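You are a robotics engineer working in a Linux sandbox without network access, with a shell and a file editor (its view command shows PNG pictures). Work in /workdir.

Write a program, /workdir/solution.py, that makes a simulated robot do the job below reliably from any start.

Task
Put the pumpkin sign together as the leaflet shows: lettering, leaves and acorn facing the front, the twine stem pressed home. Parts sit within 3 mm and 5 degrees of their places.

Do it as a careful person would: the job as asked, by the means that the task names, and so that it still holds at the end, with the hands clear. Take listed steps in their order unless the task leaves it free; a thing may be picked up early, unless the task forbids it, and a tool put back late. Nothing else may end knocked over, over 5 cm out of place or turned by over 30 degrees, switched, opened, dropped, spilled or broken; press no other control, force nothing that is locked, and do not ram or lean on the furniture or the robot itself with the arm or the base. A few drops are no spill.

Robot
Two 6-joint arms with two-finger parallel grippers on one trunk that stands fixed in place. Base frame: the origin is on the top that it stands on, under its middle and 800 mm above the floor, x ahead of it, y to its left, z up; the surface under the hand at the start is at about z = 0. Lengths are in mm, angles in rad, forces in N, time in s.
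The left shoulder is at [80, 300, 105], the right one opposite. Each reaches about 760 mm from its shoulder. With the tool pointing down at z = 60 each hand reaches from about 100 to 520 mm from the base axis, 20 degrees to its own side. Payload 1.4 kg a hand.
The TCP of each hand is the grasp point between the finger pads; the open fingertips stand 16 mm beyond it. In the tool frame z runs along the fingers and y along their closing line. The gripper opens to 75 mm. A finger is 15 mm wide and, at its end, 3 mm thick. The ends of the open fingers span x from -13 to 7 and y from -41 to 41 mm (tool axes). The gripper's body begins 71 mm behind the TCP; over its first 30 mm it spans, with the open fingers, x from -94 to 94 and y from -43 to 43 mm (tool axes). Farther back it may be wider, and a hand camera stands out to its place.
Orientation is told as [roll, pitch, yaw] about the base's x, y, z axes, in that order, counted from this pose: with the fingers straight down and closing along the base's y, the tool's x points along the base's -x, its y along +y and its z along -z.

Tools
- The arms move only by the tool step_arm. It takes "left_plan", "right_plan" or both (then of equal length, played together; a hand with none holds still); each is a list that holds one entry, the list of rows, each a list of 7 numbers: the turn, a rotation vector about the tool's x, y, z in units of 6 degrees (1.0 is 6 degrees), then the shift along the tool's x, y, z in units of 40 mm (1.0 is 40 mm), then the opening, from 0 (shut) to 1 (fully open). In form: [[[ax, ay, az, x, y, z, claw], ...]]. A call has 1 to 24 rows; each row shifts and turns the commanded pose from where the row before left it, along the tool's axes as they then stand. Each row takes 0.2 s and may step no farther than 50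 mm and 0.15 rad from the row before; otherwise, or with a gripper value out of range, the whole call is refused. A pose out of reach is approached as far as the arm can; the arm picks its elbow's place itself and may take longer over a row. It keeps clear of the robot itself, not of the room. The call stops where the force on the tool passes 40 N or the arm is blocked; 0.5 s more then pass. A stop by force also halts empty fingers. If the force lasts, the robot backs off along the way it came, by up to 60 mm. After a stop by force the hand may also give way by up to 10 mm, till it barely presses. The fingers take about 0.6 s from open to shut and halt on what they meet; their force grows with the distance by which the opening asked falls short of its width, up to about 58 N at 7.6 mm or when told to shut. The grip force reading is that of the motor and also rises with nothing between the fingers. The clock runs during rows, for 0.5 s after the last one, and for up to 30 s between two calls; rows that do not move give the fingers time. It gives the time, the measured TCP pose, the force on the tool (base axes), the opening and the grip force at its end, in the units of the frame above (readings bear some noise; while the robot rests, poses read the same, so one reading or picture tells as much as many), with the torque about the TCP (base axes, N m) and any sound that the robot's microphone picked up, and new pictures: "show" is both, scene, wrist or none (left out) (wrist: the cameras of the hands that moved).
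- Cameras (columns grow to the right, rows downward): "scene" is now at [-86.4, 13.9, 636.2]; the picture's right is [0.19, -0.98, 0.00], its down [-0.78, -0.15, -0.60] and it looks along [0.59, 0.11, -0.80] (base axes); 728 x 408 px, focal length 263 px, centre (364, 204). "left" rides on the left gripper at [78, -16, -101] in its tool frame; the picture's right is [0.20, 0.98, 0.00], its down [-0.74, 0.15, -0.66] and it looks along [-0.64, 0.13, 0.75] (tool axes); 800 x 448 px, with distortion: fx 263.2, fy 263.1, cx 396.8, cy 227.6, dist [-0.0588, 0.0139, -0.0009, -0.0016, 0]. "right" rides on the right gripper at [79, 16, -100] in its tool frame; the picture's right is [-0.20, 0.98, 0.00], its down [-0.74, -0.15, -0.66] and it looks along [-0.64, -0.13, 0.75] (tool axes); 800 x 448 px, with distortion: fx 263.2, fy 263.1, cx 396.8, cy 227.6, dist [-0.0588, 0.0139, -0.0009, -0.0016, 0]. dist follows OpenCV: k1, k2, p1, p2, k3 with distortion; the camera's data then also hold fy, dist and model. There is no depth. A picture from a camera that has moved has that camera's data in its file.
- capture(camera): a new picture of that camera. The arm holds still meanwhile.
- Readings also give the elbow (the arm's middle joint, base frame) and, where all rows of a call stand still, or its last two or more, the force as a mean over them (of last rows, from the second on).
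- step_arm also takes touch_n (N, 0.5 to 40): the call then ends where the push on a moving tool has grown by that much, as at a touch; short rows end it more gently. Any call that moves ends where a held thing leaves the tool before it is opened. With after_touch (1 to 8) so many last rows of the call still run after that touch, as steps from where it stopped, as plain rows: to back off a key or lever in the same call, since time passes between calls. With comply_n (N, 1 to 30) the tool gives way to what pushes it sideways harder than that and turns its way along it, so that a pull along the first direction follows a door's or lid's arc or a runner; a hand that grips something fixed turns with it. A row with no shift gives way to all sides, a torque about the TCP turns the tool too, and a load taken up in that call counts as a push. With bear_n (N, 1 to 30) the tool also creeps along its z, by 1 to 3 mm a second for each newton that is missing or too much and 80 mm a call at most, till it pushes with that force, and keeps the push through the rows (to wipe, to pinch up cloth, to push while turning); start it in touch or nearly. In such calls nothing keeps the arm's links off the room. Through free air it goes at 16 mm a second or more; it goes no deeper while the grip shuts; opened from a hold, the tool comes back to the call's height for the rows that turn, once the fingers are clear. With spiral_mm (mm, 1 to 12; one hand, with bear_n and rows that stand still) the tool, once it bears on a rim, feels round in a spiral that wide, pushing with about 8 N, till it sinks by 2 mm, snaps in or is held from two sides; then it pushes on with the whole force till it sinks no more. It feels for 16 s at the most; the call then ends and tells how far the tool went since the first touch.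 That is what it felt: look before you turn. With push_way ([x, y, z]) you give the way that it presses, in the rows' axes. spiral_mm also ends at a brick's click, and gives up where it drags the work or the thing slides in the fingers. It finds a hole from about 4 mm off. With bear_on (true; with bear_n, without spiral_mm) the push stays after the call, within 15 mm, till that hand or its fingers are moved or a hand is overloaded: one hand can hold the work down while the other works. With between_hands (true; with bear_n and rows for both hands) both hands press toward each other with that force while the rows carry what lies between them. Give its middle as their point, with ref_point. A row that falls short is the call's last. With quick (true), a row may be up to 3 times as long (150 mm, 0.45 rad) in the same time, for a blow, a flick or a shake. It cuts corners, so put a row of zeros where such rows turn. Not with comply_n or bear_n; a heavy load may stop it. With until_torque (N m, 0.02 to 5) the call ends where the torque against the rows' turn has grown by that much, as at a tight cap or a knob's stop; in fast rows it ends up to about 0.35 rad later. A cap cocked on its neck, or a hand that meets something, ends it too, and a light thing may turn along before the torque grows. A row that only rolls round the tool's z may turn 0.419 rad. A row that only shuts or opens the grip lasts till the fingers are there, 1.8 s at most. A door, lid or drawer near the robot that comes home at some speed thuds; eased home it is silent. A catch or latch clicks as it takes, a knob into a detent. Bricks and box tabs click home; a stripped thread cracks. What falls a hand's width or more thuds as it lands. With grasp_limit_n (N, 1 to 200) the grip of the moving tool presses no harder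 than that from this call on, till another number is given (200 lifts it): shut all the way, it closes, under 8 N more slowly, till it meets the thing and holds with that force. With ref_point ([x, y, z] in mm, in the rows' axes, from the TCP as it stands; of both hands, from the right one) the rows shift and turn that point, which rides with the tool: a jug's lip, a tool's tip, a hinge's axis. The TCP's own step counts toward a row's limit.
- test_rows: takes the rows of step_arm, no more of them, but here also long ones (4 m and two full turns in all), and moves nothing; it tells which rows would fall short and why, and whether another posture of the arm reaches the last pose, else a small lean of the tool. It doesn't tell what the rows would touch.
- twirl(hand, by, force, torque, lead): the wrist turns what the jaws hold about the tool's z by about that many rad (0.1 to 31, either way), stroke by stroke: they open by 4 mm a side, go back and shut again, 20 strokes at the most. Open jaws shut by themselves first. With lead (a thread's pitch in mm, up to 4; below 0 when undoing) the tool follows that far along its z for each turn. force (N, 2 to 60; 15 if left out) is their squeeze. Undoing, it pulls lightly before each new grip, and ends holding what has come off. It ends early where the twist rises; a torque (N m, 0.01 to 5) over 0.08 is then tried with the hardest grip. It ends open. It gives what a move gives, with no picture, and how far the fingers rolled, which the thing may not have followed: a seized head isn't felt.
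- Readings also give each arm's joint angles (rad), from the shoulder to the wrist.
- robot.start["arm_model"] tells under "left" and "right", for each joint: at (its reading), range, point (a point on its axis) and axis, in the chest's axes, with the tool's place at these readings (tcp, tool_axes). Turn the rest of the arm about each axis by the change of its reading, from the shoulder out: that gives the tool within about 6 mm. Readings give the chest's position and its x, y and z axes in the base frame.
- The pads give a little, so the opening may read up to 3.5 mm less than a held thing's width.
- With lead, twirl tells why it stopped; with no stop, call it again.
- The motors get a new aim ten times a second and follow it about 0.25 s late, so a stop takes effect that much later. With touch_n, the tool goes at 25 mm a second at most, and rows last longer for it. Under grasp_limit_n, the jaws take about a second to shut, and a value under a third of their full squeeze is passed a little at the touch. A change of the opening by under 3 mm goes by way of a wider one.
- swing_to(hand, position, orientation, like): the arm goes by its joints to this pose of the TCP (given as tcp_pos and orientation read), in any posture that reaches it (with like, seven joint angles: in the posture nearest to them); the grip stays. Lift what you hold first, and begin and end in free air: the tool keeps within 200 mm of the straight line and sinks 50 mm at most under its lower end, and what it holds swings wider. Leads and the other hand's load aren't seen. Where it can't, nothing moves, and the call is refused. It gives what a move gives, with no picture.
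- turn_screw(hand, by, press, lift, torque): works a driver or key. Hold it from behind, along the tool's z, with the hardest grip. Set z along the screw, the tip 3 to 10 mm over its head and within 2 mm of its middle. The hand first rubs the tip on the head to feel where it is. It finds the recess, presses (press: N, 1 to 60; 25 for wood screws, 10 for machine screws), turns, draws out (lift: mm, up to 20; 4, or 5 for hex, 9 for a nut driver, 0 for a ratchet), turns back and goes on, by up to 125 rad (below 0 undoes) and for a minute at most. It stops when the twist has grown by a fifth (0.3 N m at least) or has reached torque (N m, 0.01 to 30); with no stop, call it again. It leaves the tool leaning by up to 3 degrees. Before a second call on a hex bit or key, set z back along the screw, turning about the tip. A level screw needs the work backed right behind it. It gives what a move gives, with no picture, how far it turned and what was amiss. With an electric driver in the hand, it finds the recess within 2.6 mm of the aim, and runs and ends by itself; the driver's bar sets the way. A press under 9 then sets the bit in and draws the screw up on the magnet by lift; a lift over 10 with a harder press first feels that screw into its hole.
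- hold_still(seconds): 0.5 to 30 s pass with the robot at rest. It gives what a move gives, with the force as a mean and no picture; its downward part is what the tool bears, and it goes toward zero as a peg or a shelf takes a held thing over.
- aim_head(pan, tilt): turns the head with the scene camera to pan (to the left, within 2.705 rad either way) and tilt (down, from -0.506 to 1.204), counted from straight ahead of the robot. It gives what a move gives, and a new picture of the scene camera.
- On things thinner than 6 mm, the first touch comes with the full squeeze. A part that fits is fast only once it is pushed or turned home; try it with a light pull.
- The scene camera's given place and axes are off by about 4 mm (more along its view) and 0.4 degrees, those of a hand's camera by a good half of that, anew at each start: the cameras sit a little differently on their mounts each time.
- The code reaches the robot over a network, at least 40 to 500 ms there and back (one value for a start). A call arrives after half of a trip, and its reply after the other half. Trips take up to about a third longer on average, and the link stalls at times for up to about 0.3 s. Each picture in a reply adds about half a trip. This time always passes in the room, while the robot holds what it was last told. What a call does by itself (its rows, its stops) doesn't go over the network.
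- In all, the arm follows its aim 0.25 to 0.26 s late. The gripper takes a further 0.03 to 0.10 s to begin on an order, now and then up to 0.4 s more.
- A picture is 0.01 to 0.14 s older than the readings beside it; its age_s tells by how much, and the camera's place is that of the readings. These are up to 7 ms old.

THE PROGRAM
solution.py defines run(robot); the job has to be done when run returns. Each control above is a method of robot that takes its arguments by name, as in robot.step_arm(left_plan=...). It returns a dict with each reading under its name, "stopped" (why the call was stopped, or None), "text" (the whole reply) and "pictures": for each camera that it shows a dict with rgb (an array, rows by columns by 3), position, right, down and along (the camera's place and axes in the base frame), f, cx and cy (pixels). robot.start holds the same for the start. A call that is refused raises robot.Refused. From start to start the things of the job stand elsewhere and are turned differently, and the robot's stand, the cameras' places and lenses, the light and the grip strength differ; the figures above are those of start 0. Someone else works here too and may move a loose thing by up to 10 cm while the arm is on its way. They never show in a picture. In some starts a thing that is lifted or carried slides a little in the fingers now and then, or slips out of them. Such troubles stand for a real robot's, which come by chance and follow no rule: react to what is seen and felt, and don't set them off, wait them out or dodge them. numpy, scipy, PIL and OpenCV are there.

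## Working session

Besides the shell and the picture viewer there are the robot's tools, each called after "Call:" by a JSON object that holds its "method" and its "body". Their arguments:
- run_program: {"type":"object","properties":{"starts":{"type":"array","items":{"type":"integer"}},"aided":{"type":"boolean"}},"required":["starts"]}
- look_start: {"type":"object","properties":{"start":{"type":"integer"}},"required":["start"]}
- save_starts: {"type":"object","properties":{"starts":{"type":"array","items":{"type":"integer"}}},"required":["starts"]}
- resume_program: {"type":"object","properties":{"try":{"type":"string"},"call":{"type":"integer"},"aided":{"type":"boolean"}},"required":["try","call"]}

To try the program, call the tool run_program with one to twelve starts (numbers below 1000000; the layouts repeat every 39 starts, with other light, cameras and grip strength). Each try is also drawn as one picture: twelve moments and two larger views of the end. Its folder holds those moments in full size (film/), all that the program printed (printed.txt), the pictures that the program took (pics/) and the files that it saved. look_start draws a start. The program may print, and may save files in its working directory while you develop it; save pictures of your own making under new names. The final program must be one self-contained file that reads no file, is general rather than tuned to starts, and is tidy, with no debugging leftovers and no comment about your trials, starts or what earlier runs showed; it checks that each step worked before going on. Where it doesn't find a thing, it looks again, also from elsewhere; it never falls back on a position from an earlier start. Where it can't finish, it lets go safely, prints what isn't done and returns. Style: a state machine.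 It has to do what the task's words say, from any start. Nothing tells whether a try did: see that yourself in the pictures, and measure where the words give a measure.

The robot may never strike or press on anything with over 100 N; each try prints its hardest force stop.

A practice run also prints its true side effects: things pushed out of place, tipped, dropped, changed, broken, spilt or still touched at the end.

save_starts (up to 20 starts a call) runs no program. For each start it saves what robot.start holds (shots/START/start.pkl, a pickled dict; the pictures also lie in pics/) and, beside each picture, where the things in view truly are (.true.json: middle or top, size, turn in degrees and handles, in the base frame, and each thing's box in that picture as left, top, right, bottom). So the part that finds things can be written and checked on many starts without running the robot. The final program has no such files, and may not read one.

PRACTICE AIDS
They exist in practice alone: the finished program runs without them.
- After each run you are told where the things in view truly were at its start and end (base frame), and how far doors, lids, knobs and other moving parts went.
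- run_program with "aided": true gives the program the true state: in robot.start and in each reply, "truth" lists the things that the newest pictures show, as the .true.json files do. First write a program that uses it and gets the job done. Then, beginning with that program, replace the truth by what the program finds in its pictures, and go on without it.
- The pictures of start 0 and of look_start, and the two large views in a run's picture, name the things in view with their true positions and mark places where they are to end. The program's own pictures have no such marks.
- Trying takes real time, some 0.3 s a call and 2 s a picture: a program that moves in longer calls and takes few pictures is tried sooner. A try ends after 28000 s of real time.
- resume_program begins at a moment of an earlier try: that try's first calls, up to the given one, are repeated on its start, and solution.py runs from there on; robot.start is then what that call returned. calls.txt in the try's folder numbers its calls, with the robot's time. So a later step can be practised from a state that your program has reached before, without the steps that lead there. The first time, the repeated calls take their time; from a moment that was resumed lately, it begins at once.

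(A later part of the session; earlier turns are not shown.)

```bash
cd /workdir; cat src/00_head.py src/10_geometry.py src/20_mesh.py src/30_shapes.py
```

```text
import itertools
import math
from typing import NamedTuple

import cv2
import numpy as np
from scipy.linalg import block_diag
from scipy.spatial.transform import Rotation


# ---------------------------------------------------------------- geometry

X, Y, Z = np.eye(3)
FINGERS_DOWN = np.diag([-1.0, 1.0, -1.0])


def unit(v):
    v = np.asarray(v, float)
    return v / (np.linalg.norm(v, axis=-1, keepdims=True) + 1e-12)


def rot(vector):
    """Rotation matrices of rotation vectors."""
    return Rotation.from_rotvec(np.array(vector, float)).as_matrix()


def rotvec(R):
    return Rotation.from_matrix(R).as_rotvec()


def spin(axis, angle):
    """Rotations about a coordinate axis (0, 1 or 2), for an array of angles."""
    angle = np.asarray(angle, float)
    i, j = (axis + 1) % 3, (axis + 2) % 3
    R = np.zeros(angle.shape + (3, 3))
    R[..., axis, axis] = 1
    R[..., i, i] = R[..., j, j] = np.cos(angle)
    R[..., j, i] = np.sin(angle)
    R[..., i, j] = -np.sin(angle)
    return R


def frame(R=np.eye(3), p=(0, 0, 0)):
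    """Homogeneous transform(s) from rotation(s) and position(s)."""
    R, p = np.asarray(R, float), np.asarray(p, float)
    T = np.zeros(np.broadcast_shapes(R.shape[:-2], p.shape[:-1]) + (4, 4))
    T[..., :3, :3], T[..., :3, 3], T[..., 3, 3] = R, p, 1
    return T


def shift(x=0.0, y=0.0, z=0.0):
    return frame(p=(x, y, z))


def turned(axis, angle):
    return frame(spin(axis, angle))


def upright(x, y, z, yaw):
    return frame(spin(2, yaw), np.stack(np.broadcast_arrays(x, y, z), -1))


def inv(T):
    R = np.swapaxes(T[..., :3, :3], -1, -2)
    return frame(R, -(R @ T[..., :3, 3:])[..., 0])


def carry(T, points):
    """Points taken through transform(s) T."""
    points = np.asarray(points, float)
    place = T[..., :3, 3] if points.ndim == 1 else T[..., None, :3, 3]
    return points @ np.swapaxes(T[..., :3, :3], -1, -2) + place


def nudge(d):
    """The transform(s) of a small step: three shifts, then a rotation vector."""
    d = np.asarray(d, float)
    return frame(rot(d[..., 3:]), d[..., :3])


def step_between(A, B):
    """The step d for which A @ nudge(d) is B."""
    D = inv(A) @ B
    return np.r_[D[:3, 3], rotvec(D[:3, :3])]


def adjoint(T):
    """Takes a small step in T's own axes to the same step in its parent's axes."""
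    R = T[:3, :3]
    return np.block([[R, np.cross(T[:3, 3], R.T).T], [np.zeros((3, 3)), R]])


def blend(A, B, count):
    """Poses on the straight way from A (left out) to B."""
    d = step_between(A, B)
    return np.array([A @ nudge(d * t) for t in np.arange(1, count + 1) / count])


def yaw_of(T):
    return math.atan2(T[1, 0], T[0, 0])


def wrap(angle):
    return (angle + math.pi) % (2 * math.pi) - math.pi


def angle_between(a, b):
    return np.arccos(np.clip(np.sum(unit(a) * unit(b), -1), -1, 1))


def grid(*axes):
    """All combinations of the values, as one flat array for each axis."""
    return [a.ravel() for a in np.meshgrid(*axes, indexing="ij")]


class Kinematics:
    """One arm: turret, shoulder, elbow, wrist pitch, wrist yaw and roll."""

    def __init__(self, model, chest):
        joints = [0, 1, 3, 4, 5, 6]
        point = np.array(model["point"])[joints] + chest
        at = np.array(model["at"])[joints]
        tcp, axes = np.array(model["tcp"]) + chest, np.array(model["tool_axes"])
        self.base = np.r_[point[0, :2], point[1, 2]]
        self.offset = np.linalg.norm((point[1] - point[0])[:2])
        self.upper = np.linalg.norm(point[2] - point[1])
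        self.fore = np.linalg.norm(point[3] - point[2])
        self.crook = at[1] + at[2] - math.acos((point[3] - point[2])[2] / self.fore)
        knuckle = point[5] + axes[2] * ((point[4] - point[5]) @ axes[2])
        self.hand = axes @ (tcp - knuckle)
        self.link = np.linalg.norm(knuckle - point[3])
        limits = np.array(model["range"])[joints]
        limits[0] = -2.4, 2.4
        limits[4] -= math.pi / 2
        self.low, self.high = limits.T

    def chain(self, q):
        """Tool pose(s), the joints' places and their axes."""
        q = np.asarray(q, float)
        turret = spin(2, q[..., 0])

        def leaning(angle):
            return np.sin(angle)[..., None] * turret[..., 0] + np.cos(angle)[..., None] * Z

        shoulder = self.base + self.offset * turret[..., 0]
        elbow = shoulder + self.upper * leaning(q[..., 1])
        wrist = elbow + self.fore * leaning(q[..., 1] + q[..., 2] - self.crook)
        pitched = turret @ spin(1, q[..., 1:4].sum(-1))
        knuckle = wrist + self.link * pitched[..., 2]
        R = pitched @ spin(0, q[..., 4]) @ spin(2, q[..., 5])
        zero = 0 * shoulder
        places = np.stack([zero + self.base, shoulder, elbow, wrist, knuckle, knuckle], -2)
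        axes = np.stack([zero + Z] + [turret[..., 1]] * 3 + [pitched[..., 0], R[..., 2]], -2)
        return frame(R, knuckle + R @ self.hand), places, axes

    def forward(self, q):
        return self.chain(q)[0]

    def jacobian(self, q):
        """The tool's step, in its own axes, for each joint's turn."""
        T, places, axes = self.chain(q)
        R = T[:3, :3]
        return np.c_[np.cross(axes, T[:3, 3] - places) @ R, axes @ R].T

    def inverse(self, T):
        """Joint angles for pose(s) T; a pose too far away gives a stretched elbow."""
        R = T[..., :3, :3]
        knuckle = T[..., :3, 3] - R @ self.hand - self.base
        turret = np.arctan2(knuckle[..., 1], knuckle[..., 0])
        local = spin(2, -turret) @ R
        pitch = np.arctan2(local[..., 0, 2], local[..., 2, 2]) % (2 * math.pi)
        side = -np.arcsin(np.clip(local[..., 1, 2], -1, 1))
        roll = np.arctan2(local[..., 1, 0], local[..., 1, 1])
        out = np.hypot(knuckle[..., 0], knuckle[..., 1]) - self.offset - self.link * np.sin(pitch)
        up = knuckle[..., 2] - self.link * np.cos(pitch)
        bend = np.arccos(np.clip((out ** 2 + up ** 2 - self.upper ** 2 - self.fore ** 2)
                                 / (2 * self.upper * self.fore), -1, 1))
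        lean = np.arctan2(out, up) - np.arctan2(self.fore * np.sin(bend),
                                                self.upper + self.fore * np.cos(bend))
        elbow = bend + self.crook
        return np.stack([turret, lean, elbow, pitch - lean - elbow, side, roll], -1)

    def slack(self, q):
        """How far the posture is from the nearest joint limit or the stretched elbow."""
        ends = np.minimum(q - self.low, self.high - q).min(-1)
        return np.minimum(ends, q[..., 2] - self.crook - 0.2)


# ---------------------------------------------------------------- meshes

class Mesh:
    """A surface made of lofts: (material, rings), each ring a closed row of points."""

    def __init__(self, *lofts):
        self.lofts, corners, materials = lofts, [], []
        for material, rings in lofts:
            rings = np.asarray(rings, float)
            a, d = rings[:-1], rings[1:]
            b, c = np.roll(a, -1, 1), np.roll(d, -1, 1)
            triangles = np.r_[np.stack([a, b, c], 2), np.stack([a, c, d], 2)].reshape(-1, 3, 3)
            corners.append(triangles)
            materials.append(np.full(len(triangles), material))
        corners, materials = np.concatenate(corners), np.concatenate(materials)
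        normals = np.cross(corners[:, 1] - corners[:, 0], corners[:, 2] - corners[:, 0])
        real = np.linalg.norm(normals, axis=1) > 1e-6
        self.corners, self.materials, self.normals = corners[real], materials[real], unit(normals[real])
        self.points, index = np.unique(self.corners.reshape(-1, 3).round(4) + 0.0, axis=0, return_inverse=True)
        sides = {}
        for face, (i, j, k) in enumerate(index.reshape(-1, 3)):
            for a, b in ((i, j), (j, k), (k, i)):
                sides.setdefault((min(a, b), max(a, b)), []).append(face)
        self.ends = self.points[np.array(list(sides))]
        self.faces = np.array([(faces[0], faces[-1]) for faces in sides.values()])
        self.middle = (self.points.min(0) + self.points.max(0)) / 2
        self.radius = np.linalg.norm(self.points - self.middle, axis=1).max()

    def edges(self, eye, spacing):
        """Points on the outline and creases as seen from eye, about spacing (rad) apart.

        Gives their places, their directions, their faces and which lie on the outline.
        """
        facing = np.sum(self.normals * (eye - self.corners[:, 0]), 1) > 0
        first, second = self.faces.T
        outline = (facing[first] != facing[second]) | (first == second)
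        sharp = np.sum(self.normals[first] * self.normals[second], 1) < 0.6
        drawn = np.nonzero(outline | (sharp & facing[first]))[0]
        a, b = self.ends[drawn, 0], self.ends[drawn, 1]
        span = angle_between(a - eye, b - eye) + 1e-9
        total = np.cumsum(span)
        marks = np.arange(min(spacing, total[-1]) / 2, total[-1], spacing)
        k = np.searchsorted(total, marks)
        places = b[k] + (a - b)[k] * ((total[k] - marks) / span[k])[:, None]
        face = np.where(facing[first], first, second)[drawn[k]]
        return places, unit(b - a)[k], face, outline[drawn[k]]


def hidden(points, corners, margin=0.6):
    """Which points lie behind a triangle; all in a camera's frame."""
    if not len(points) or not len(corners):
        return np.zeros(len(points), bool)
    a, b, c = corners[:, 0], corners[:, 1], corners[:, 2]
    dual = np.stack([np.cross(b, c), np.cross(c, a), np.cross(a, b)])
    dual /= (np.sum(dual[0] * a, 1) + 1e-9)[:, None]
    weights = (points - margin * unit(points)).astype(np.float32) @ dual.transpose(0, 2, 1).astype(np.float32)
    return ((weights.min(0) > 0) & (weights.sum(0) > 1)).any(1)


def rounded(length, width, radius, z):
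    """A ring: a rectangle with rounded corners, at height z."""
    turn = np.add.outer(np.arange(4), np.linspace(0, 1, 4)).ravel() * math.pi / 2
    signs = np.repeat([[1, 1], [-1, 1], [-1, -1], [1, -1]], 4, 0)
    flat = signs * (np.array([length, width]) / 2 - radius) + radius * np.c_[np.cos(turn), np.sin(turn)]
    return np.c_[flat, np.full(16, z)]


def lathe(profile, place=(0, 0, 0), sides=18):
    """Rings of a body of revolution about z, from (radius, height) pairs."""
    turn = np.arange(sides) * 2 * math.pi / sides
    return np.array([np.c_[r * np.cos(turn), r * np.sin(turn), np.full(sides, z)] for r, z in profile]) + place


def capped(*rings):
    """The rings with both ends closed."""
    return [0 * rings[0] + rings[0].mean(0), *rings, 0 * rings[-1] + rings[-1].mean(0)]


def slab(length, width, radius, height):
    return capped(rounded(length, width, radius, 0), rounded(length, width, radius, height))


# ---------------------------------------------------------------- the kit and the gripper

GREY, TAN, BROWN, TWINE, BLUE, CREAM, PAPER, PLAIN, DARK = range(9)
PEG = 18.0
TAB = 20.0
FOOT_TOP, REST_TOP, TRAY_TOP = 32.0, 27.0, 25.0
STEM_TOP = 46.0
HOLES = {"stem": (0.0, 0.0, 152.0), "acorn spray": (-46.0, 0.0, 160.0), "leaf spray": (46.0, 0.0, 160.0)}
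LEAFLET_LEAN = 0.535


class Shape(Mesh):
    """A mesh with boxes (lowest and highest corner) that stand in for it as an obstacle."""

    def __init__(self, boxes, *lofts):
        super().__init__(*lofts)
        low, high = np.array(boxes, float).transpose(1, 0, 2)
        self.boxes, self.halves = frame(p=(low + high) / 2), (high - low) / 2
        share = np.linspace(0, 1, 12)[:, None, None]
        dots = (self.ends[:, 0] * share + self.ends[:, 1] * (1 - share)).reshape(-1, 3)
        dots = dots[np.argsort(-np.linalg.norm(dots - self.middle, axis=1))]
        self.dots = dots[np.unique(np.floor(dots * 4 / self.radius), axis=0, return_index=True)[1]]


def block(material, length, width, radius, height):
    box = (-length / 2, -width / 2, 0), (length / 2, width / 2, height)
    return Shape([box], (material, slab(length, width, radius, height)))


def foot_shape():
    rings = slab(169.7, 77.7, 5.4, FOOT_TOP)[:-1]
    rings += [rounded(82, 19.1, 0, FOOT_TOP), rounded(82, 19.1, 0, 10), rounded(0, 0, 0, 10)]
    walls = [((-85, -39, 0), (85, -9.5, FOOT_TOP)), ((-85, 9.5, 0), (85, 39, FOOT_TOP)), ((-41, -10, 0), (41, 10, 10)),
             ((-85, -10, 0), (-41, 10, FOOT_TOP)), ((41, -10, 0), (85, 10, FOOT_TOP))]
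    return Shape(walls, (GREY, rings))


def board_shape():
    """The pumpkin, lettered towards -y, with its origin under the tab."""
    half = np.array([(40, 0), (40, TAB), (69.5, TAB), (81.2, 28.7), (91, 42.2), (97.6, 56.2), (101.7, 71.3),
                     (103.2, 87.4), (102.2, 101.7), (99, 116.3), (93.3, 130.2), (84.6, 143.5), (72.9, 154.3),
                     (62, 160), (28.7, 160), (22.8, 157.3), (14.9, 152)])
    x, z = np.r_[half, half[::-1] * [-1, 1]].T
    back, front = np.c_[x, 0 * x + 9, z], np.c_[x, 0 * x - 9, z]
    boxes = [((-62, -9, TAB), (62, 9, 160)), ((-88, -9, TAB), (88, 9, 150)), ((-103, -9, 35), (103, 9, 130))]
    holes = [(PLAIN, lathe([(3.57, 0.1), (0, 0.1)], place, 12)) for place in HOLES.values()]
    return Shape(boxes, (BROWN, capped(back, front)), *holes)


def peg():
    return PLAIN, lathe([(0, -PEG), (2, -PEG), (3, 1 - PEG), (3, 0)], sides=12)


def stem_shape():
    """The twine stem, with its origin where the peg begins."""
    body = lathe([(0, 0), (11.6, 0), (8.65, STEM_TOP), (0, STEM_TOP)])
    return Shape([((-11, -11, 0), (11, 11, STEM_TOP))], (TWINE, body), peg())


def spray_shape(material, side):
    """Three maple leaves that fan out to one side of a collar; the cream ones bear an acorn."""
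    half = np.array([(0, -3, 39.1), (4.7, -2, 31.3), (7, -1.4, 25.7), (12.2, -2.2, 26.6), (8.7, -0.4, 9.6),
                     (23, -3.1, 18.1), (21.7, -3, 10.1), (28.2, -4.6, 11.6), (20.6, -2.2, 0.2),
                     (23.4, -3.1, -2.5), (12.8, -0.7, -8.1), (15.2, -1.5, -13.3), (0, 0.5, -11.8)])
    rim = np.r_[half, half[-2:0:-1] * [-1, 1, 1]] @ spin(0, -0.026).T
    lofts = [peg(), (TWINE, lathe([(0, 0), (7.55, 0), (7.55, 14), (0, 14)], sides=14))]
    for angle, scale, stalk, depth in (0.087, 1, 18.1, -1.3), (0.505, 0.96, 18.4, 0.95), (0.939, 0.924, 19, 3.45):
        leaf = (np.array([0 * rim, rim * scale]) + (0, depth, stalk)) @ spin(1, angle).T
        lofts.append((material, (leaf + (0, 0, 14)) * (side, 1, 1)))
    left, right = sorted((-25 * side, 44 * side))
    boxes = [((-7.5, -7.5, -PEG), (7.5, 7.5, 14)), ((left, -6, 18), (right, 4, 68))]
    if material == CREAM:
        nut = [(0, 13.7), (4, 17.2), (7.9, 21.4), (9.3, 31.4), (10.5, 33.8), (9.4, 39.5), (0, 39.6)]
        lofts.append((PLAIN, lathe(nut, (-2.8, -12.1, 0), 12)))
        boxes.append(((-12, -22, 16), (7, 0, 39)))
    return Shape(boxes, *lofts)


def leaflet_shape():
    """The leaflet's sheet in its own plane, with the stand behind it."""
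    rim = np.array([(-210, 0, 0), (210, 0, 0), (210, 0, 303), (-210, 0, 303)], float)
    return Shape([((-210, 0, -30), (210, 166, 303))], (PAPER, [0 * rim + rim.mean(0), rim]))


def finger_shape(side):
    """One finger in the tool's axes, with its pad at y = 0."""
    cuts = [(-62, -97, 2.3, 25), (-54, -97, 2, 24.7), (-30, -45, 2, 14.4), (-11.6, -25.3, 0, 7.2),
            (0, -17.5, 0, 5.1), (12, -7, 0, 3), (15.5, -3.5, 0, 2.4)]
    rings = np.array([[(7.3, inner, z), (7.3, outer, z), (back, min(outer, inner + 12), z), (back, inner, z)]
                      for z, back, inner, outer in cuts])
    return Mesh((DARK, capped(*rings[:, ::side] * (1, side, 1))))


def finger_pair(width):
    return Mesh(*((DARK, np.array(FINGERS[side].lofts[0][1]) + side * width / 2 * Y) for side in FINGERS))


FOOT, BOARD, STEM, LEAFLET = foot_shape(), board_shape(), stem_shape(), leaflet_shape()
ACORN_SPRAY, LEAF_SPRAY = spray_shape(CREAM, -1), spray_shape(BLUE, 1)
REST, TRAY = block(TAN, 220, 120, 7.5, REST_TOP), block(TAN, 170, 190, 7.6, TRAY_TOP)
LADEN_REST = Mesh(*REST.lofts, (BROWN, np.array(BOARD.lofts[0][1]) + (REST_TOP - TAB) * Z))
FINGERS = {side: finger_shape(side) for side in (1, -1)}
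PALM = Mesh((DARK, np.array(slab(110, 92, 0, 38)) + (-45, 0, -90)))

# Balls (x, y, z, radius) that cover a finger, and the rest of the hand.
FINGER_BALLS = np.array([(5, 1.3, 13.5, 2.3), (-2, 1.3, 13.5, 2.3), (4, 2, 6, 3), (-9, 2, 6, 3), (4, 3, -3, 4),
                         (-16, 3, -3, 4), (2, 4, -14, 6), (-23, 4, -14, 6), (0, 7, -28, 9), (-18, 7, -28, 9),
                         (-36, 7, -28, 9), (-3, 13, -50, 14), (-30, 13, -50, 14), (-58, 11, -48, 14),
                         (-86, 12, -56, 14)])
HAND_BALLS = np.array([(x, y, -74, 21) for x in (-10, -45, -82) for y in (-27, 0, 27)]
                      + [(-44, 0, -105, 36), (-44, 0, -135, 36), (10, 0, -108, 14), (45, 0, -108, 18)], float)


class Habit(NamedTuple):
    """How a thing shows from afar (colour, its middle and size) and the ways that it may lie."""
    mesh: Mesh
    material: int
    anchor: tuple
    size: float
    stances: np.ndarray
    rise: float = 0.3
    tilt: float = 0.002

    def looseness(self, T, slide, turn):
        """The covariance of a pose T that is free to slide and turn on the table."""
        level = frame(T[:3, :3].T, self.anchor)
        return sigmas_about(level, (slide, slide, self.rise), (self.tilt, self.tilt, turn))


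def all_round(poses, yaws=np.arange(12) * math.pi / 6):
    return np.array([turned(2, yaw) @ T for T in poses for yaw in yaws])


def tumbled(shape, count=40):
    """The shape resting on the table in all manner of tilts."""
    k = np.arange(count) + 0.5
    poses = turned(0, np.arccos(1 - 2 * k / count)) @ turned(2, k * 2.39996)
    return [shift(z=-carry(T, shape.points)[:, 2].min()) @ T for T in poses]


def resting(up, height):
    """The pose in which a thing's own direction up points upwards."""
    return shift(z=height) @ frame(rot(unit(np.cross(up, Z)) * angle_between(up, Z)))


def spray_stances(shape, *usual):
    fine = np.arange(24) * math.pi / 12
    return np.r_[all_round(tumbled(shape)), all_round([shift(z=TRAY_TOP), *usual], fine)]


HALF_TURN = np.arange(9) * math.pi / 9
HABITS = {
    "leaflet": Habit(LEAFLET, PAPER, (0, 0, 150), 300,
                     all_round([shift(z=3) @ turned(0, -LEAFLET_LEAN)], (-1.8, -1.57, -1.3)), 4, 0.015),
    "tray": Habit(TRAY, TAN, (0, 0, 20), 150, all_round([np.eye(4)], HALF_TURN - math.pi)),
    "rest": Habit(LADEN_REST, TAN, (0, -25, 20), 130, all_round([np.eye(4)], HALF_TURN - math.pi)),
    "foot": Habit(FOOT, GREY, (0, 0, 25), 100, all_round([np.eye(4)], HALF_TURN - math.pi)),
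    "stem": Habit(STEM, TWINE, (0, 0, 22), 30, np.r_[
        all_round([shift(z=11.6) @ turned(0, 1.635)]), [shift(z=TRAY_TOP), shift(z=STEM_TOP) @ turned(0, math.pi)]],
        2, 0.05),
    "acorn spray": Habit(ACORN_SPRAY, CREAM, (-9, 0, 42), 50, spray_stances(
        ACORN_SPRAY, resting((-0.64, 0.71, 0.3), 9), resting((0.34, 0.85, 0.41), 11), resting((0, -1, -0.16), 9.7)),
        5, 0.2),
    "leaf spray": Habit(LEAF_SPRAY, BLUE, (9, 0, 42), 50, spray_stances(LEAF_SPRAY), 5, 0.2),
}
```

```bash
cd /workdir; cat src/40_belief.py src/50_vision.py
```

```text
# ---------------------------------------------------------------- what is known, and how well

def sigmas(shifts, turns):
    """The covariance of a step with these deviations (one number, or one for each axis)."""
    return np.diag(np.r_[shifts * np.ones(3), turns * np.ones(3)] ** 2)


def sigmas_about(pivot, shifts, turns):
    """The same for a step along and about the axes of pivot, a pose in the body's frame."""
    return adjoint(pivot) @ sigmas(shifts, turns) @ adjoint(pivot).T


class Belief:
    """A Kalman filter over joint offsets, camera mounts and the things' poses, six unknowns each."""

    def __init__(self):
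        self.cov = np.zeros((0, 0))
        self.owners = []

    def reserve(self, cov, correct):
        """Adds six unknowns; correct(step) applies what is learnt about them."""
        self.cov = block_diag(self.cov, cov)
        self.owners.append(correct)
        return slice(len(self.cov) - 6, len(self.cov))

    def rows(self, slot=slice(0, 0)):
        H = np.zeros((6, len(self.cov)))
        H[:, slot] = np.eye(6)[:, :slot.stop - slot.start]
        return H

    def spread(self, H):
        return H @ self.cov @ H.T

    def redefine(self, slot, H, noise):
        """The unknowns in slot become H times all the unknowns, plus noise."""
        F = np.eye(len(self.cov))
        F[slot] = H
        self.cov = F @ self.cov @ F.T
        self.cov[slot, slot] += noise

    def learn(self, H, information, pull):
        """Takes in a measurement of H times the unknowns; pull is information times its value."""
        shared = self.cov @ H.T
        gain = shared @ np.linalg.inv(np.eye(6) + information @ H @ shared)
        for correct, step in zip(self.owners, (gain @ pull).reshape(-1, 6)):
            correct(step)
        self.cov = self.cov - gain @ information @ shared.T
        self.cov = (self.cov + self.cov.T) / 2


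class Body:
    """Something with an uncertain pose, fixed to a parent or, without one, to the table."""

    def __init__(self, belief, parent, local, cov):
        self.belief, self.parent, self.local = belief, parent, local
        self.slot = belief.reserve(cov, self.correct)

    def correct(self, step):
        self.local = self.local @ nudge(step)

    def pose(self):
        return self.parent.pose() @ self.local if self.parent else self.local

    def sway(self):
        """How the pose, in its own axes, depends on the unknowns."""
        own = self.belief.rows(self.slot)
        return own + adjoint(inv(self.local)) @ self.parent.sway() if self.parent else own

    def seen_from(self, other):
        """The pose relative to another body, and how it depends on the unknowns."""
        if other is None:
            return self.pose(), self.sway()
        T = inv(other.pose()) @ self.pose()
        return T, self.sway() - adjoint(inv(T)) @ other.sway()

    def fix_to(self, parent, cov):
        """From now on it rides with parent; cov is how much it may have moved in the change."""
        self.local, H = self.seen_from(parent)
        self.parent = parent
        self.belief.redefine(self.slot, H, cov)

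    def loosen(self, cov):
        self.fix_to(self.parent, cov)

    def restart(self, T, cov, host=None):
        """Forgets the past: it stands at T, in the frame of its host if it has one."""
        self.parent, self.local = host, T
        self.belief.redefine(self.slot, self.belief.rows(), cov)

    def assume(self, T, cov, host=None):
        """Takes in that it stands at T, in the host's frame if there is one."""
        now, H = self.seen_from(host)
        information = np.linalg.inv(cov)
        self.belief.learn(H, information, information @ step_between(now, T))


class Thing(Body):
    """A thing of the job. Its play is how far it may shift unseen where it now is."""

    def __init__(self, belief, name, shape):
        super().__init__(belief, None, np.eye(4), sigmas(1, 0.01))
        self.name, self.shape, self.known, self.play = name, shape, False, sigmas(1, 0.01)

    def middle(self):
        return carry(self.pose(), self.shape.middle)


# ---------------------------------------------------------------- seeing

CONTRAST = np.array([[0.577, 0.577, 0.577], [1.4, -1.4, 0], [0.8, 0.8, -1.6]], np.float32)

# Redness and blueness against the table's, how far they may stray, and the range of brightness.
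TINTS = {GREY: (-0.28, 0.235, 0.055, -0.9, 0.75), TAN: (-0.17, 0.015, 0.05, -1.0, 1.3),
         BROWN: (-0.03, 0.04, 0.05, -1.3, -0.15), TWINE: (-0.085, -0.105, 0.045, -0.8, 0.7),
         BLUE: (-0.63, 0.57, 0.15, -1.5, 0.5), CREAM: (-0.28, 0.185, 0.045, -0.3, 1.6),
         PAPER: (-0.295, 0.26, 0.05, 0.4, 1.6)}


class Camera(Body):
    """A camera on an arm, or on the head."""

    def __init__(self, belief, name, picture, arm=None):
        axes = Rotation.from_matrix(np.c_[picture["right"], picture["down"], picture["along"]])
        T = frame(axes.as_matrix(), picture["position"])
        if arm:
            super().__init__(belief, arm, inv(arm.reading) @ T, sigmas(2.2, 0.003))
        else:
            super().__init__(belief, None, T, sigmas(4, 0.007))
        self.name, self.wood, self.woods = name, np.array([0.45, -0.35, 4.3]), []
        self.focal = np.array([picture["f"], picture.get("fy", picture["f"])])
        self.centre = np.array([picture["cx"], picture["cy"]])
        self.size = np.array(picture["rgb"].shape[1::-1])
        self.distortion = picture.get("dist", (0, 0, 0, 0, 0))

    def project(self, points):
        """Pixels of points in the camera's frame."""
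        k1, k2, p1, p2, k3 = self.distortion
        depth = np.maximum(points[..., 2], 1)
        x, y = np.clip(points[..., 0] / depth, -4, 4), np.clip(points[..., 1] / depth, -4, 4)
        r = x * x + y * y
        scale = 1 + r * (k1 + r * (k2 + r * k3)) + 2 * p1 * y + 2 * p2 * x
        return np.stack([x * scale + p2 * r, y * scale + p1 * r], -1) * self.focal + self.centre

    def shows(self, points, border=6):
        pixels = self.project(points)
        return (points[..., 2] > 25) & np.all((pixels > border) & (pixels < self.size - border), -1)

    def note_wood(self, shades):
        """Keeps the table's colour up to date; all other colours are judged against it."""
        x, y = grid(np.arange(100, 600, 6), np.arange(-650, 650, 6))
        points = carry(inv(self.pose()), np.c_[x, y, 0 * x])
        pixels = self.project(points[self.shows(points)]).astype(int)
        found = shades[pixels[:, 1], pixels[:, 0]]
        self.woods.append(found[(found[:, 0] - found[:, 1] > 0.5) & (found[:, 0] > 0.25) & (found[:, 2] > 3.4)])
        if sum(map(len, self.woods)) > 50:
            self.wood = np.median(np.concatenate(self.woods), 0)


def shades_of(rgb):
    """Redness, blueness and brightness, on a log scale."""
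    red, green, blue = np.moveaxis(np.log(rgb + 2), -1, 0)
    return np.stack([red - green, blue - green, green], -1)


def blurred(image, sigma):
    return cv2.GaussianBlur(image, (0, 0), sigma)


def sample(image, pixels):
    pixels = pixels.astype(np.float32)
    return cv2.remap(image, pixels[..., 0], pixels[..., 1], cv2.INTER_LINEAR)


class Sighting(NamedTuple):
    """A fitted pose; support is the share of its edges that the picture shows where they belong."""
    pose: np.ndarray
    information: np.ndarray
    pull: np.ndarray
    support: float
    rating: float
    length: float
    share: float


class Marks:
    """Points on a mesh's visible edges, with their outward normals in the picture."""

    def __init__(self, view, mesh, T, spacing):
        camera = view.camera
        places, ways, faces, outline = mesh.edges(inv(T)[:3, 3], spacing / camera.focal[0])
        points, corners = carry(T, places), carry(T, mesh.corners)
        own = ~hidden(points, corners)
        keep = own & camera.shows(points)
        keep[keep] = ~view.blocked(points[keep])
        self.share = keep.sum() / max(own.sum(), 1)
        places, ways, faces, outline, points = (a[keep] for a in (places, ways, faces, outline, points))
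        pixels = camera.project(points)
        normals = unit(camera.project(carry(T, places + 0.1 * ways)) - pixels)[:, ::-1] * (1, -1)
        inward = camera.project(corners[faces].mean(1)) - pixels
        normals *= np.where(np.sum(normals * inward, 1) > 0, -1, 1)[:, None]
        beside = points + np.c_[normals, 0 * faces] * points[:, 2:] * 1.5 / camera.focal[0]
        free = outline & ~hidden(beside * 3, corners)
        keep = free | ~np.isin(mesh.materials[faces], (CREAM, BLUE, DARK))
        self.places, self.normals, self.free = places[keep], normals[keep], free[keep]
        self.materials, self.spacing = mesh.materials[faces][keep], spacing

    def slopes(self, camera, T):
        """How far each point moves along its normal, in pixels, for a step of the pose."""
        steps = np.diag([0.01] * 3 + [1e-4] * 3)
        moved = camera.project(carry(T @ nudge(steps), self.places)) - camera.project(carry(T, self.places))
        return np.sum(moved * self.normals, -1).T / steps.diagonal()


class View:
    """A picture, valid until the robot moves. Poses are in the camera's frame."""

    def __init__(self, camera, picture, room):
        rgb = picture["rgb"].astype(np.float32)
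        self.camera, self.room, self.random = camera, room, room.random
        self.image = blurred(rgb, 0.6) @ CONTRAST.T
        shades = shades_of(blurred(rgb, 0.8))
        camera.note_wood(shades)
        red, blue, bright = np.moveaxis(shades - camera.wood.astype(np.float32), -1, 0)
        tints = np.zeros((DARK + 1,) + red.shape, np.float32)
        for material, (redness, blueness, stray, dimmest, brightest) in TINTS.items():
            beyond = np.maximum(np.maximum(dimmest - bright, bright - brightest), 0) / 0.25
            tints[material] = np.exp(-(((red - redness) ** 2 + (blue - blueness) ** 2) / stray ** 2 + beyond ** 2) / 2)
        self.tints, self.levels = tints, {}
        self.meshes, self.balls = [], np.zeros((0, 4))
        self.seen, self.missed = {}, []

    def level(self, blur):
        """Edge directions (as doubled angles) and colour classes at one degree of blur."""
        if blur not in self.levels:
            image = blurred(self.image, blur * 0.8)
            slope = (cv2.Sobel(image, -1, 1, 0) + 1j * cv2.Sobel(image, -1, 0, 1)) * (0.5 + blur) / 8
            faint = 3 + 0.035 * image[..., 0]
            edges = np.sum(slope ** 2, -1) / (np.sum(np.abs(slope) ** 2, -1) + faint ** 2)
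            edges[[0, -1]] = edges[:, [0, -1]] = 0
            self.levels[blur] = edges, np.array([blurred(tint, blur * 0.7) for tint in self.tints])
        return self.levels[blur]

    def attend(self, subject):
        """Notes what may stand in front of the subject: the other things and the arms."""
        back, balls = inv(self.camera.pose()), []
        self.meshes = [(thing.shape, back @ thing.pose()) for thing in self.room.things.values()
                       if thing.known and thing is not subject]
        for arm in self.room.arms:
            T = back @ arm.pose()
            self.meshes.append((PALM, T))
            if arm is not subject:
                self.meshes += [(FINGERS[side], T @ shift(y=side * arm.width / 2)) for side in FINGERS]
            centres, radii = arm.balls(arm.joints(), arm.width)
            big = radii > 22
            balls.append(np.c_[carry(back, centres[big]), radii[big]])
        balls = np.concatenate(balls)
        self.balls = balls[np.linalg.norm(balls[:, :3], axis=1) > balls[:, 3] + 5]

    def blocked(self, points):
        ranges, rays = np.linalg.norm(points, axis=1), unit(points)
        along = rays @ self.balls[:, :3].T
        near = np.sum(self.balls[:, :3] ** 2, 1) - along ** 2 < self.balls[:, 3] ** 2
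        covered = (near & (along > 0) & (along < ranges[:, None])).any(1)
        for mesh, T in self.meshes:
            middle = carry(T, mesh.middle)
            reach = np.clip(rays @ middle, 0, ranges)
            near = ~covered & (np.linalg.norm(rays * reach[:, None] - middle, axis=1) < mesh.radius)
            if near.any():
                covered[near] = hidden(points[near], carry(T, mesh.corners))
        return covered

    def rate(self, marks, poses, blur):
        """How well the picture bears out the marks at each pose, as a length of edge in pixels."""
        edges, tints = self.level(blur)
        pixels = self.camera.project(carry(poses, marks.places)) + 0.5

        def cells(offset):
            columns, rows = np.moveaxis((pixels + offset * marks.normals).astype(int), -1, 0)
            return np.clip(rows, 0, edges.shape[0] - 1), np.clip(columns, 0, edges.shape[1] - 1)

        edge = np.maximum((edges[cells(0)] * (marks.normals @ (1, -1j)) ** 2).real, 0)
        inside, outside = (tints[(marks.materials, *cells(side * (blur + 1)))] for side in (-1, 1))
        coloured = marks.free & (marks.materials < PLAIN)
        worth = np.where(coloured, edge * (0.3 + 0.4 * inside) + 0.7 * inside - 0.5 * outside - 0.35, 0.7 * edge - 0.3)
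        return worth.sum(-1) * marks.spacing

    def search(self, mesh, T, cov, count=300, blurs=(4, 4, 4, 2, 2, 1)):
        """The best pose near T that a shrinking cloud of guesses finds, and its rating."""
        marks = Marks(self, mesh, T, max(2.0, 0.07 * self.camera.focal[0] * mesh.radius / np.linalg.norm(T[:3, 3])))
        if len(marks.places) < 8:
            return T, -math.inf
        slopes, prior = marks.slopes(self.camera, T), np.linalg.inv(cov)
        grip, best = slopes.T @ slopes / len(slopes), np.zeros((1, 6))
        for turn, blur in enumerate(blurs):
            spread = np.linalg.inv(prior + grip / (0.55 * blur) ** 2) if turn else cov * 1.5
            steps = self.random.normal(size=(count * (1 if turn else 3), 6)) @ np.linalg.cholesky(spread).T
            steps = np.r_[best, steps + best[self.random.integers(len(best), size=len(steps))]]
            rating = self.rate(marks, T @ nudge(steps), blur)
            rating -= np.sum(steps @ prior * steps, 1) * 0.003 * len(slopes) * marks.spacing
            best = steps[np.argsort(-rating)[:count // 25 + 1]]
        return T @ nudge(best[0]), rating.max()

    def offsets(self, marks, T, reach):
        """For each mark, how far along its normal the likeliest edge lies, and how clear that is."""
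        steps = np.arange(-reach - 1, reach + 1.01, 0.5)
        line = self.camera.project(carry(T, marks.places))[:, None] + steps[:, None] * marks.normals[:, None]
        aside = marks.normals[:, None, ::-1] * (1, -1)
        profile = sum(sample(self.image, line + k * aside) for k in (-1, 0, 1)) / 3
        slope = np.linalg.norm(profile[:, 2:] - profile[:, :-2], axis=2)
        before, peak, after, steps = slope[:, :-2], slope[:, 1:-1], slope[:, 2:], steps[2:-2]
        clear = peak / (2.5 + 0.02 * profile[:, 2:-2, 0])
        score = np.where((peak >= after) & (peak > before), np.sqrt(clear), 0) * np.exp(-(steps / reach) ** 2)
        for material in set(marks.materials[marks.free]) & set(TINTS):
            some = marks.free & (marks.materials == material)
            inside, outside = (sample(self.tints[material], line[some, 2:-2] + side * marks.normals[some, None])
                               for side in (-2, 2))
            score[some] *= 1 + 0.7 * (inside - outside)
        pick = np.arange(len(score)), score.argmax(1)
        bend = np.minimum(before[pick] - 2 * peak[pick] + after[pick], -1e-6)
        offsets = steps[pick[1]] + np.clip(0.25 * (before[pick] - after[pick]) / bend, -0.25, 0.25)
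        return offsets, np.clip((clear[pick] - 0.7) / 1.5, 0, 1) * (score[pick] > 0)

    def fit(self, mesh, guess, T, cov, reaches=(4, 3, 3, 2, 2)):
        """Pulls the mesh from guess onto the picture's edges, held back by the prior (T, cov).

        Gives a Sighting, or None where too little of it is in sight.
        """
        prior = np.linalg.inv(cov)
        for reach in reaches:
            marks = Marks(self, mesh, guess, 2.0 if mesh.radius * 4 < np.linalg.norm(guess[:3, 3]) else 3.0)
            if len(marks.places) < 12:
                return None
            offsets, clear = self.offsets(marks, guess, reach)
            slopes = np.c_[marks.slopes(self.camera, guess), marks.free]
            behind, step = step_between(guess, T), np.zeros(7)
            for _ in range(3):
                misses = offsets - slopes @ step
                weights = clear / (1 + (misses / (0.3 * reach)) ** 2) * marks.spacing / 2.5
                information = (slopes.T * weights) @ slopes + np.diag([0] * 6 + [12])
                pull = (slopes.T * weights) @ offsets
                step = np.linalg.solve(information + block_diag(prior, 0), pull + np.r_[prior @ behind, 0])
            guess = guess @ nudge(step[:6])
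        swell = information[:6, 6] / information[6, 6]
        information, pull = information[:6, :6] - np.outer(swell, information[6, :6]), pull[:6] - swell * pull[6]
        support = np.mean((np.abs(offsets - slopes @ step) < 0.9) * np.minimum(2 * clear, 1))
        return Sighting(guess, information, pull - information @ step[:6], support,
                        float(self.rate(marks, guess, 1)), len(marks.places) * marks.spacing, marks.share)

    def sight(self, body, mesh, play=0.0, guess=None):
        """Fits the mesh near where the body is expected. Gives None unless the picture bears it out."""
        T, H = body.seen_from(self.camera)
        cov = body.belief.spread(H) + sigmas(0.1, 0.001) + play
        sighting = self.fit(mesh, self.search(mesh, T, cov)[0] if guess is None else guess, T, cov)
        return sighting if sighting and sighting.support > 0.6 and sighting.rating > 0.03 * sighting.length else None

    def learn(self, body, sighting):
        T, H = body.seen_from(self.camera)
        flaws = sigmas(3, 0.015) if body.name == "leaflet" else sigmas(0.12, 0.002)
        soften = np.linalg.inv(np.eye(6) + sighting.information @ flaws)
        pull = sighting.pull + sighting.information @ step_between(T, sighting.pose)
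        body.belief.learn(H, soften @ sighting.information, soften @ pull)
        self.seen[body] = sighting

    def check_fingers(self):
        """Learns from the empty fingers how the camera sits on its hand."""
        arm = self.camera.parent
        self.attend(arm)
        sighting = self.sight(arm, finger_pair(arm.width))
        if sighting:
            self.learn(arm, sighting)
        return bool(sighting)

    def follow(self, thing):
        """Learns from a thing that is where it was, or has shifted a little; notes if it is gone."""
        self.attend(thing)
        marks = Marks(self, thing.shape, thing.seen_from(self.camera)[0], 4)
        if marks.share < 0.2 or len(marks.places) < 18:
            return
        still, shifted = self.sight(thing, thing.shape), self.sight(thing, thing.shape, thing.play)
        if shifted and shifted.rating > (still.rating + 0.05 * still.length + 8 if still else 0.15 * shifted.length):
            thing.loosen(thing.play)
            self.learn(thing, shifted)
        elif still:
            self.learn(thing, still)
        elif marks.share > 0.5:
            self.missed.append(thing)

    def spots(self, thing, count):
        """Points on the rays where the thing's colour gathers, the likeliest first."""
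        habit, cell = HABITS[thing.name], 4
        x, y = np.meshgrid(np.arange(40, 720, cell), np.arange(-700, 700, cell), indexing="ij")
        places = np.stack([x, y, 0 * x + carry(habit.stances, habit.anchor)[:, 2].max()], -1)
        points = carry(inv(self.camera.pose()), places)
        tint = sample(self.level(1)[1][habit.material], self.camera.project(points)) * self.camera.shows(points, 1)
        self.attend(thing)
        tint[tint > 0.1] *= ~self.blocked(points[tint > 0.1])
        response = blurred(tint, 0.3 * habit.size / cell) - blurred(tint, 0.9 * habit.size / cell)
        window = np.ones((int(0.3 * habit.size / cell) * 2 + 1,) * 2)
        peaks = (response == cv2.dilate(response, window)) & (response > 0.04)
        return places[peaks][np.argsort(-response[peaks])[:count]]

    def guesses(self, thing, spots, finalists=14):
        """Tries the thing at the spots in all its stances. Gives (sighting, pose, covariance), best first."""
        habit, here = HABITS[thing.name], self.camera.pose()
        self.attend(thing)
        doubt, eye, seeds = thing.belief.spread(self.camera.sway()), here[:3, 3], []
        for spot, T in itertools.product(spots, habit.stances):
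            anchor = carry(T, habit.anchor)
            place = eye + (spot - eye) * (anchor[2] - eye[2]) / (spot[2] - eye[2])
            T = frame(p=place - anchor) @ T
            own, common = habit.looseness(T, 0.15 * habit.size, 0.2), adjoint(inv(T) @ here)
            cov = own + common @ doubt @ common.T
            seeds.append((self.search(habit.mesh, inv(here) @ T, cov, 40, (4,))[1], T, own, cov))
        found = []
        for _, T, own, cov in sorted(seeds, key=lambda seed: -seed[0])[:finalists]:
            start = inv(here) @ T
            sighting = self.fit(habit.mesh, self.search(habit.mesh, start, cov)[0], start, cov)
            if sighting:
                found.append((sighting, T, own))
        return sorted(found, key=lambda guess: -guess[0].rating)

    def discover(self, thing, spots):
        """Looks for the thing at the spots, whichever way it lies. Tells whether it is there."""
        habit = HABITS[thing.name]
        for sighting, stance, cov in self.guesses(thing, spots)[:1]:
            if sighting.support > 0.65 and sighting.rating > 0.18 * sighting.length and sighting.share > 0.4:
                thing.restart(nearest_stance(stance, self.camera.pose() @ sighting.pose, habit.anchor), cov)
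                thing.known, thing.play = True, habit.looseness(thing.pose(), 6, 0.12)
                self.learn(thing, self.sight(thing, habit.mesh, guess=sighting.pose) or sighting)
                return True
        return False


def nearest_stance(stance, T, anchor):
    """The stance, slid and turned on the table to where T is."""
    turn = T[:3, :3] @ stance[:3, :3].T
    stance = turned(2, math.atan2(turn[1, 0] - turn[0, 1], turn[0, 0] + turn[1, 1])) @ stance
    return frame(p=(carry(T, anchor) - carry(stance, anchor)) * (1, 1, 0)) @ stance
```

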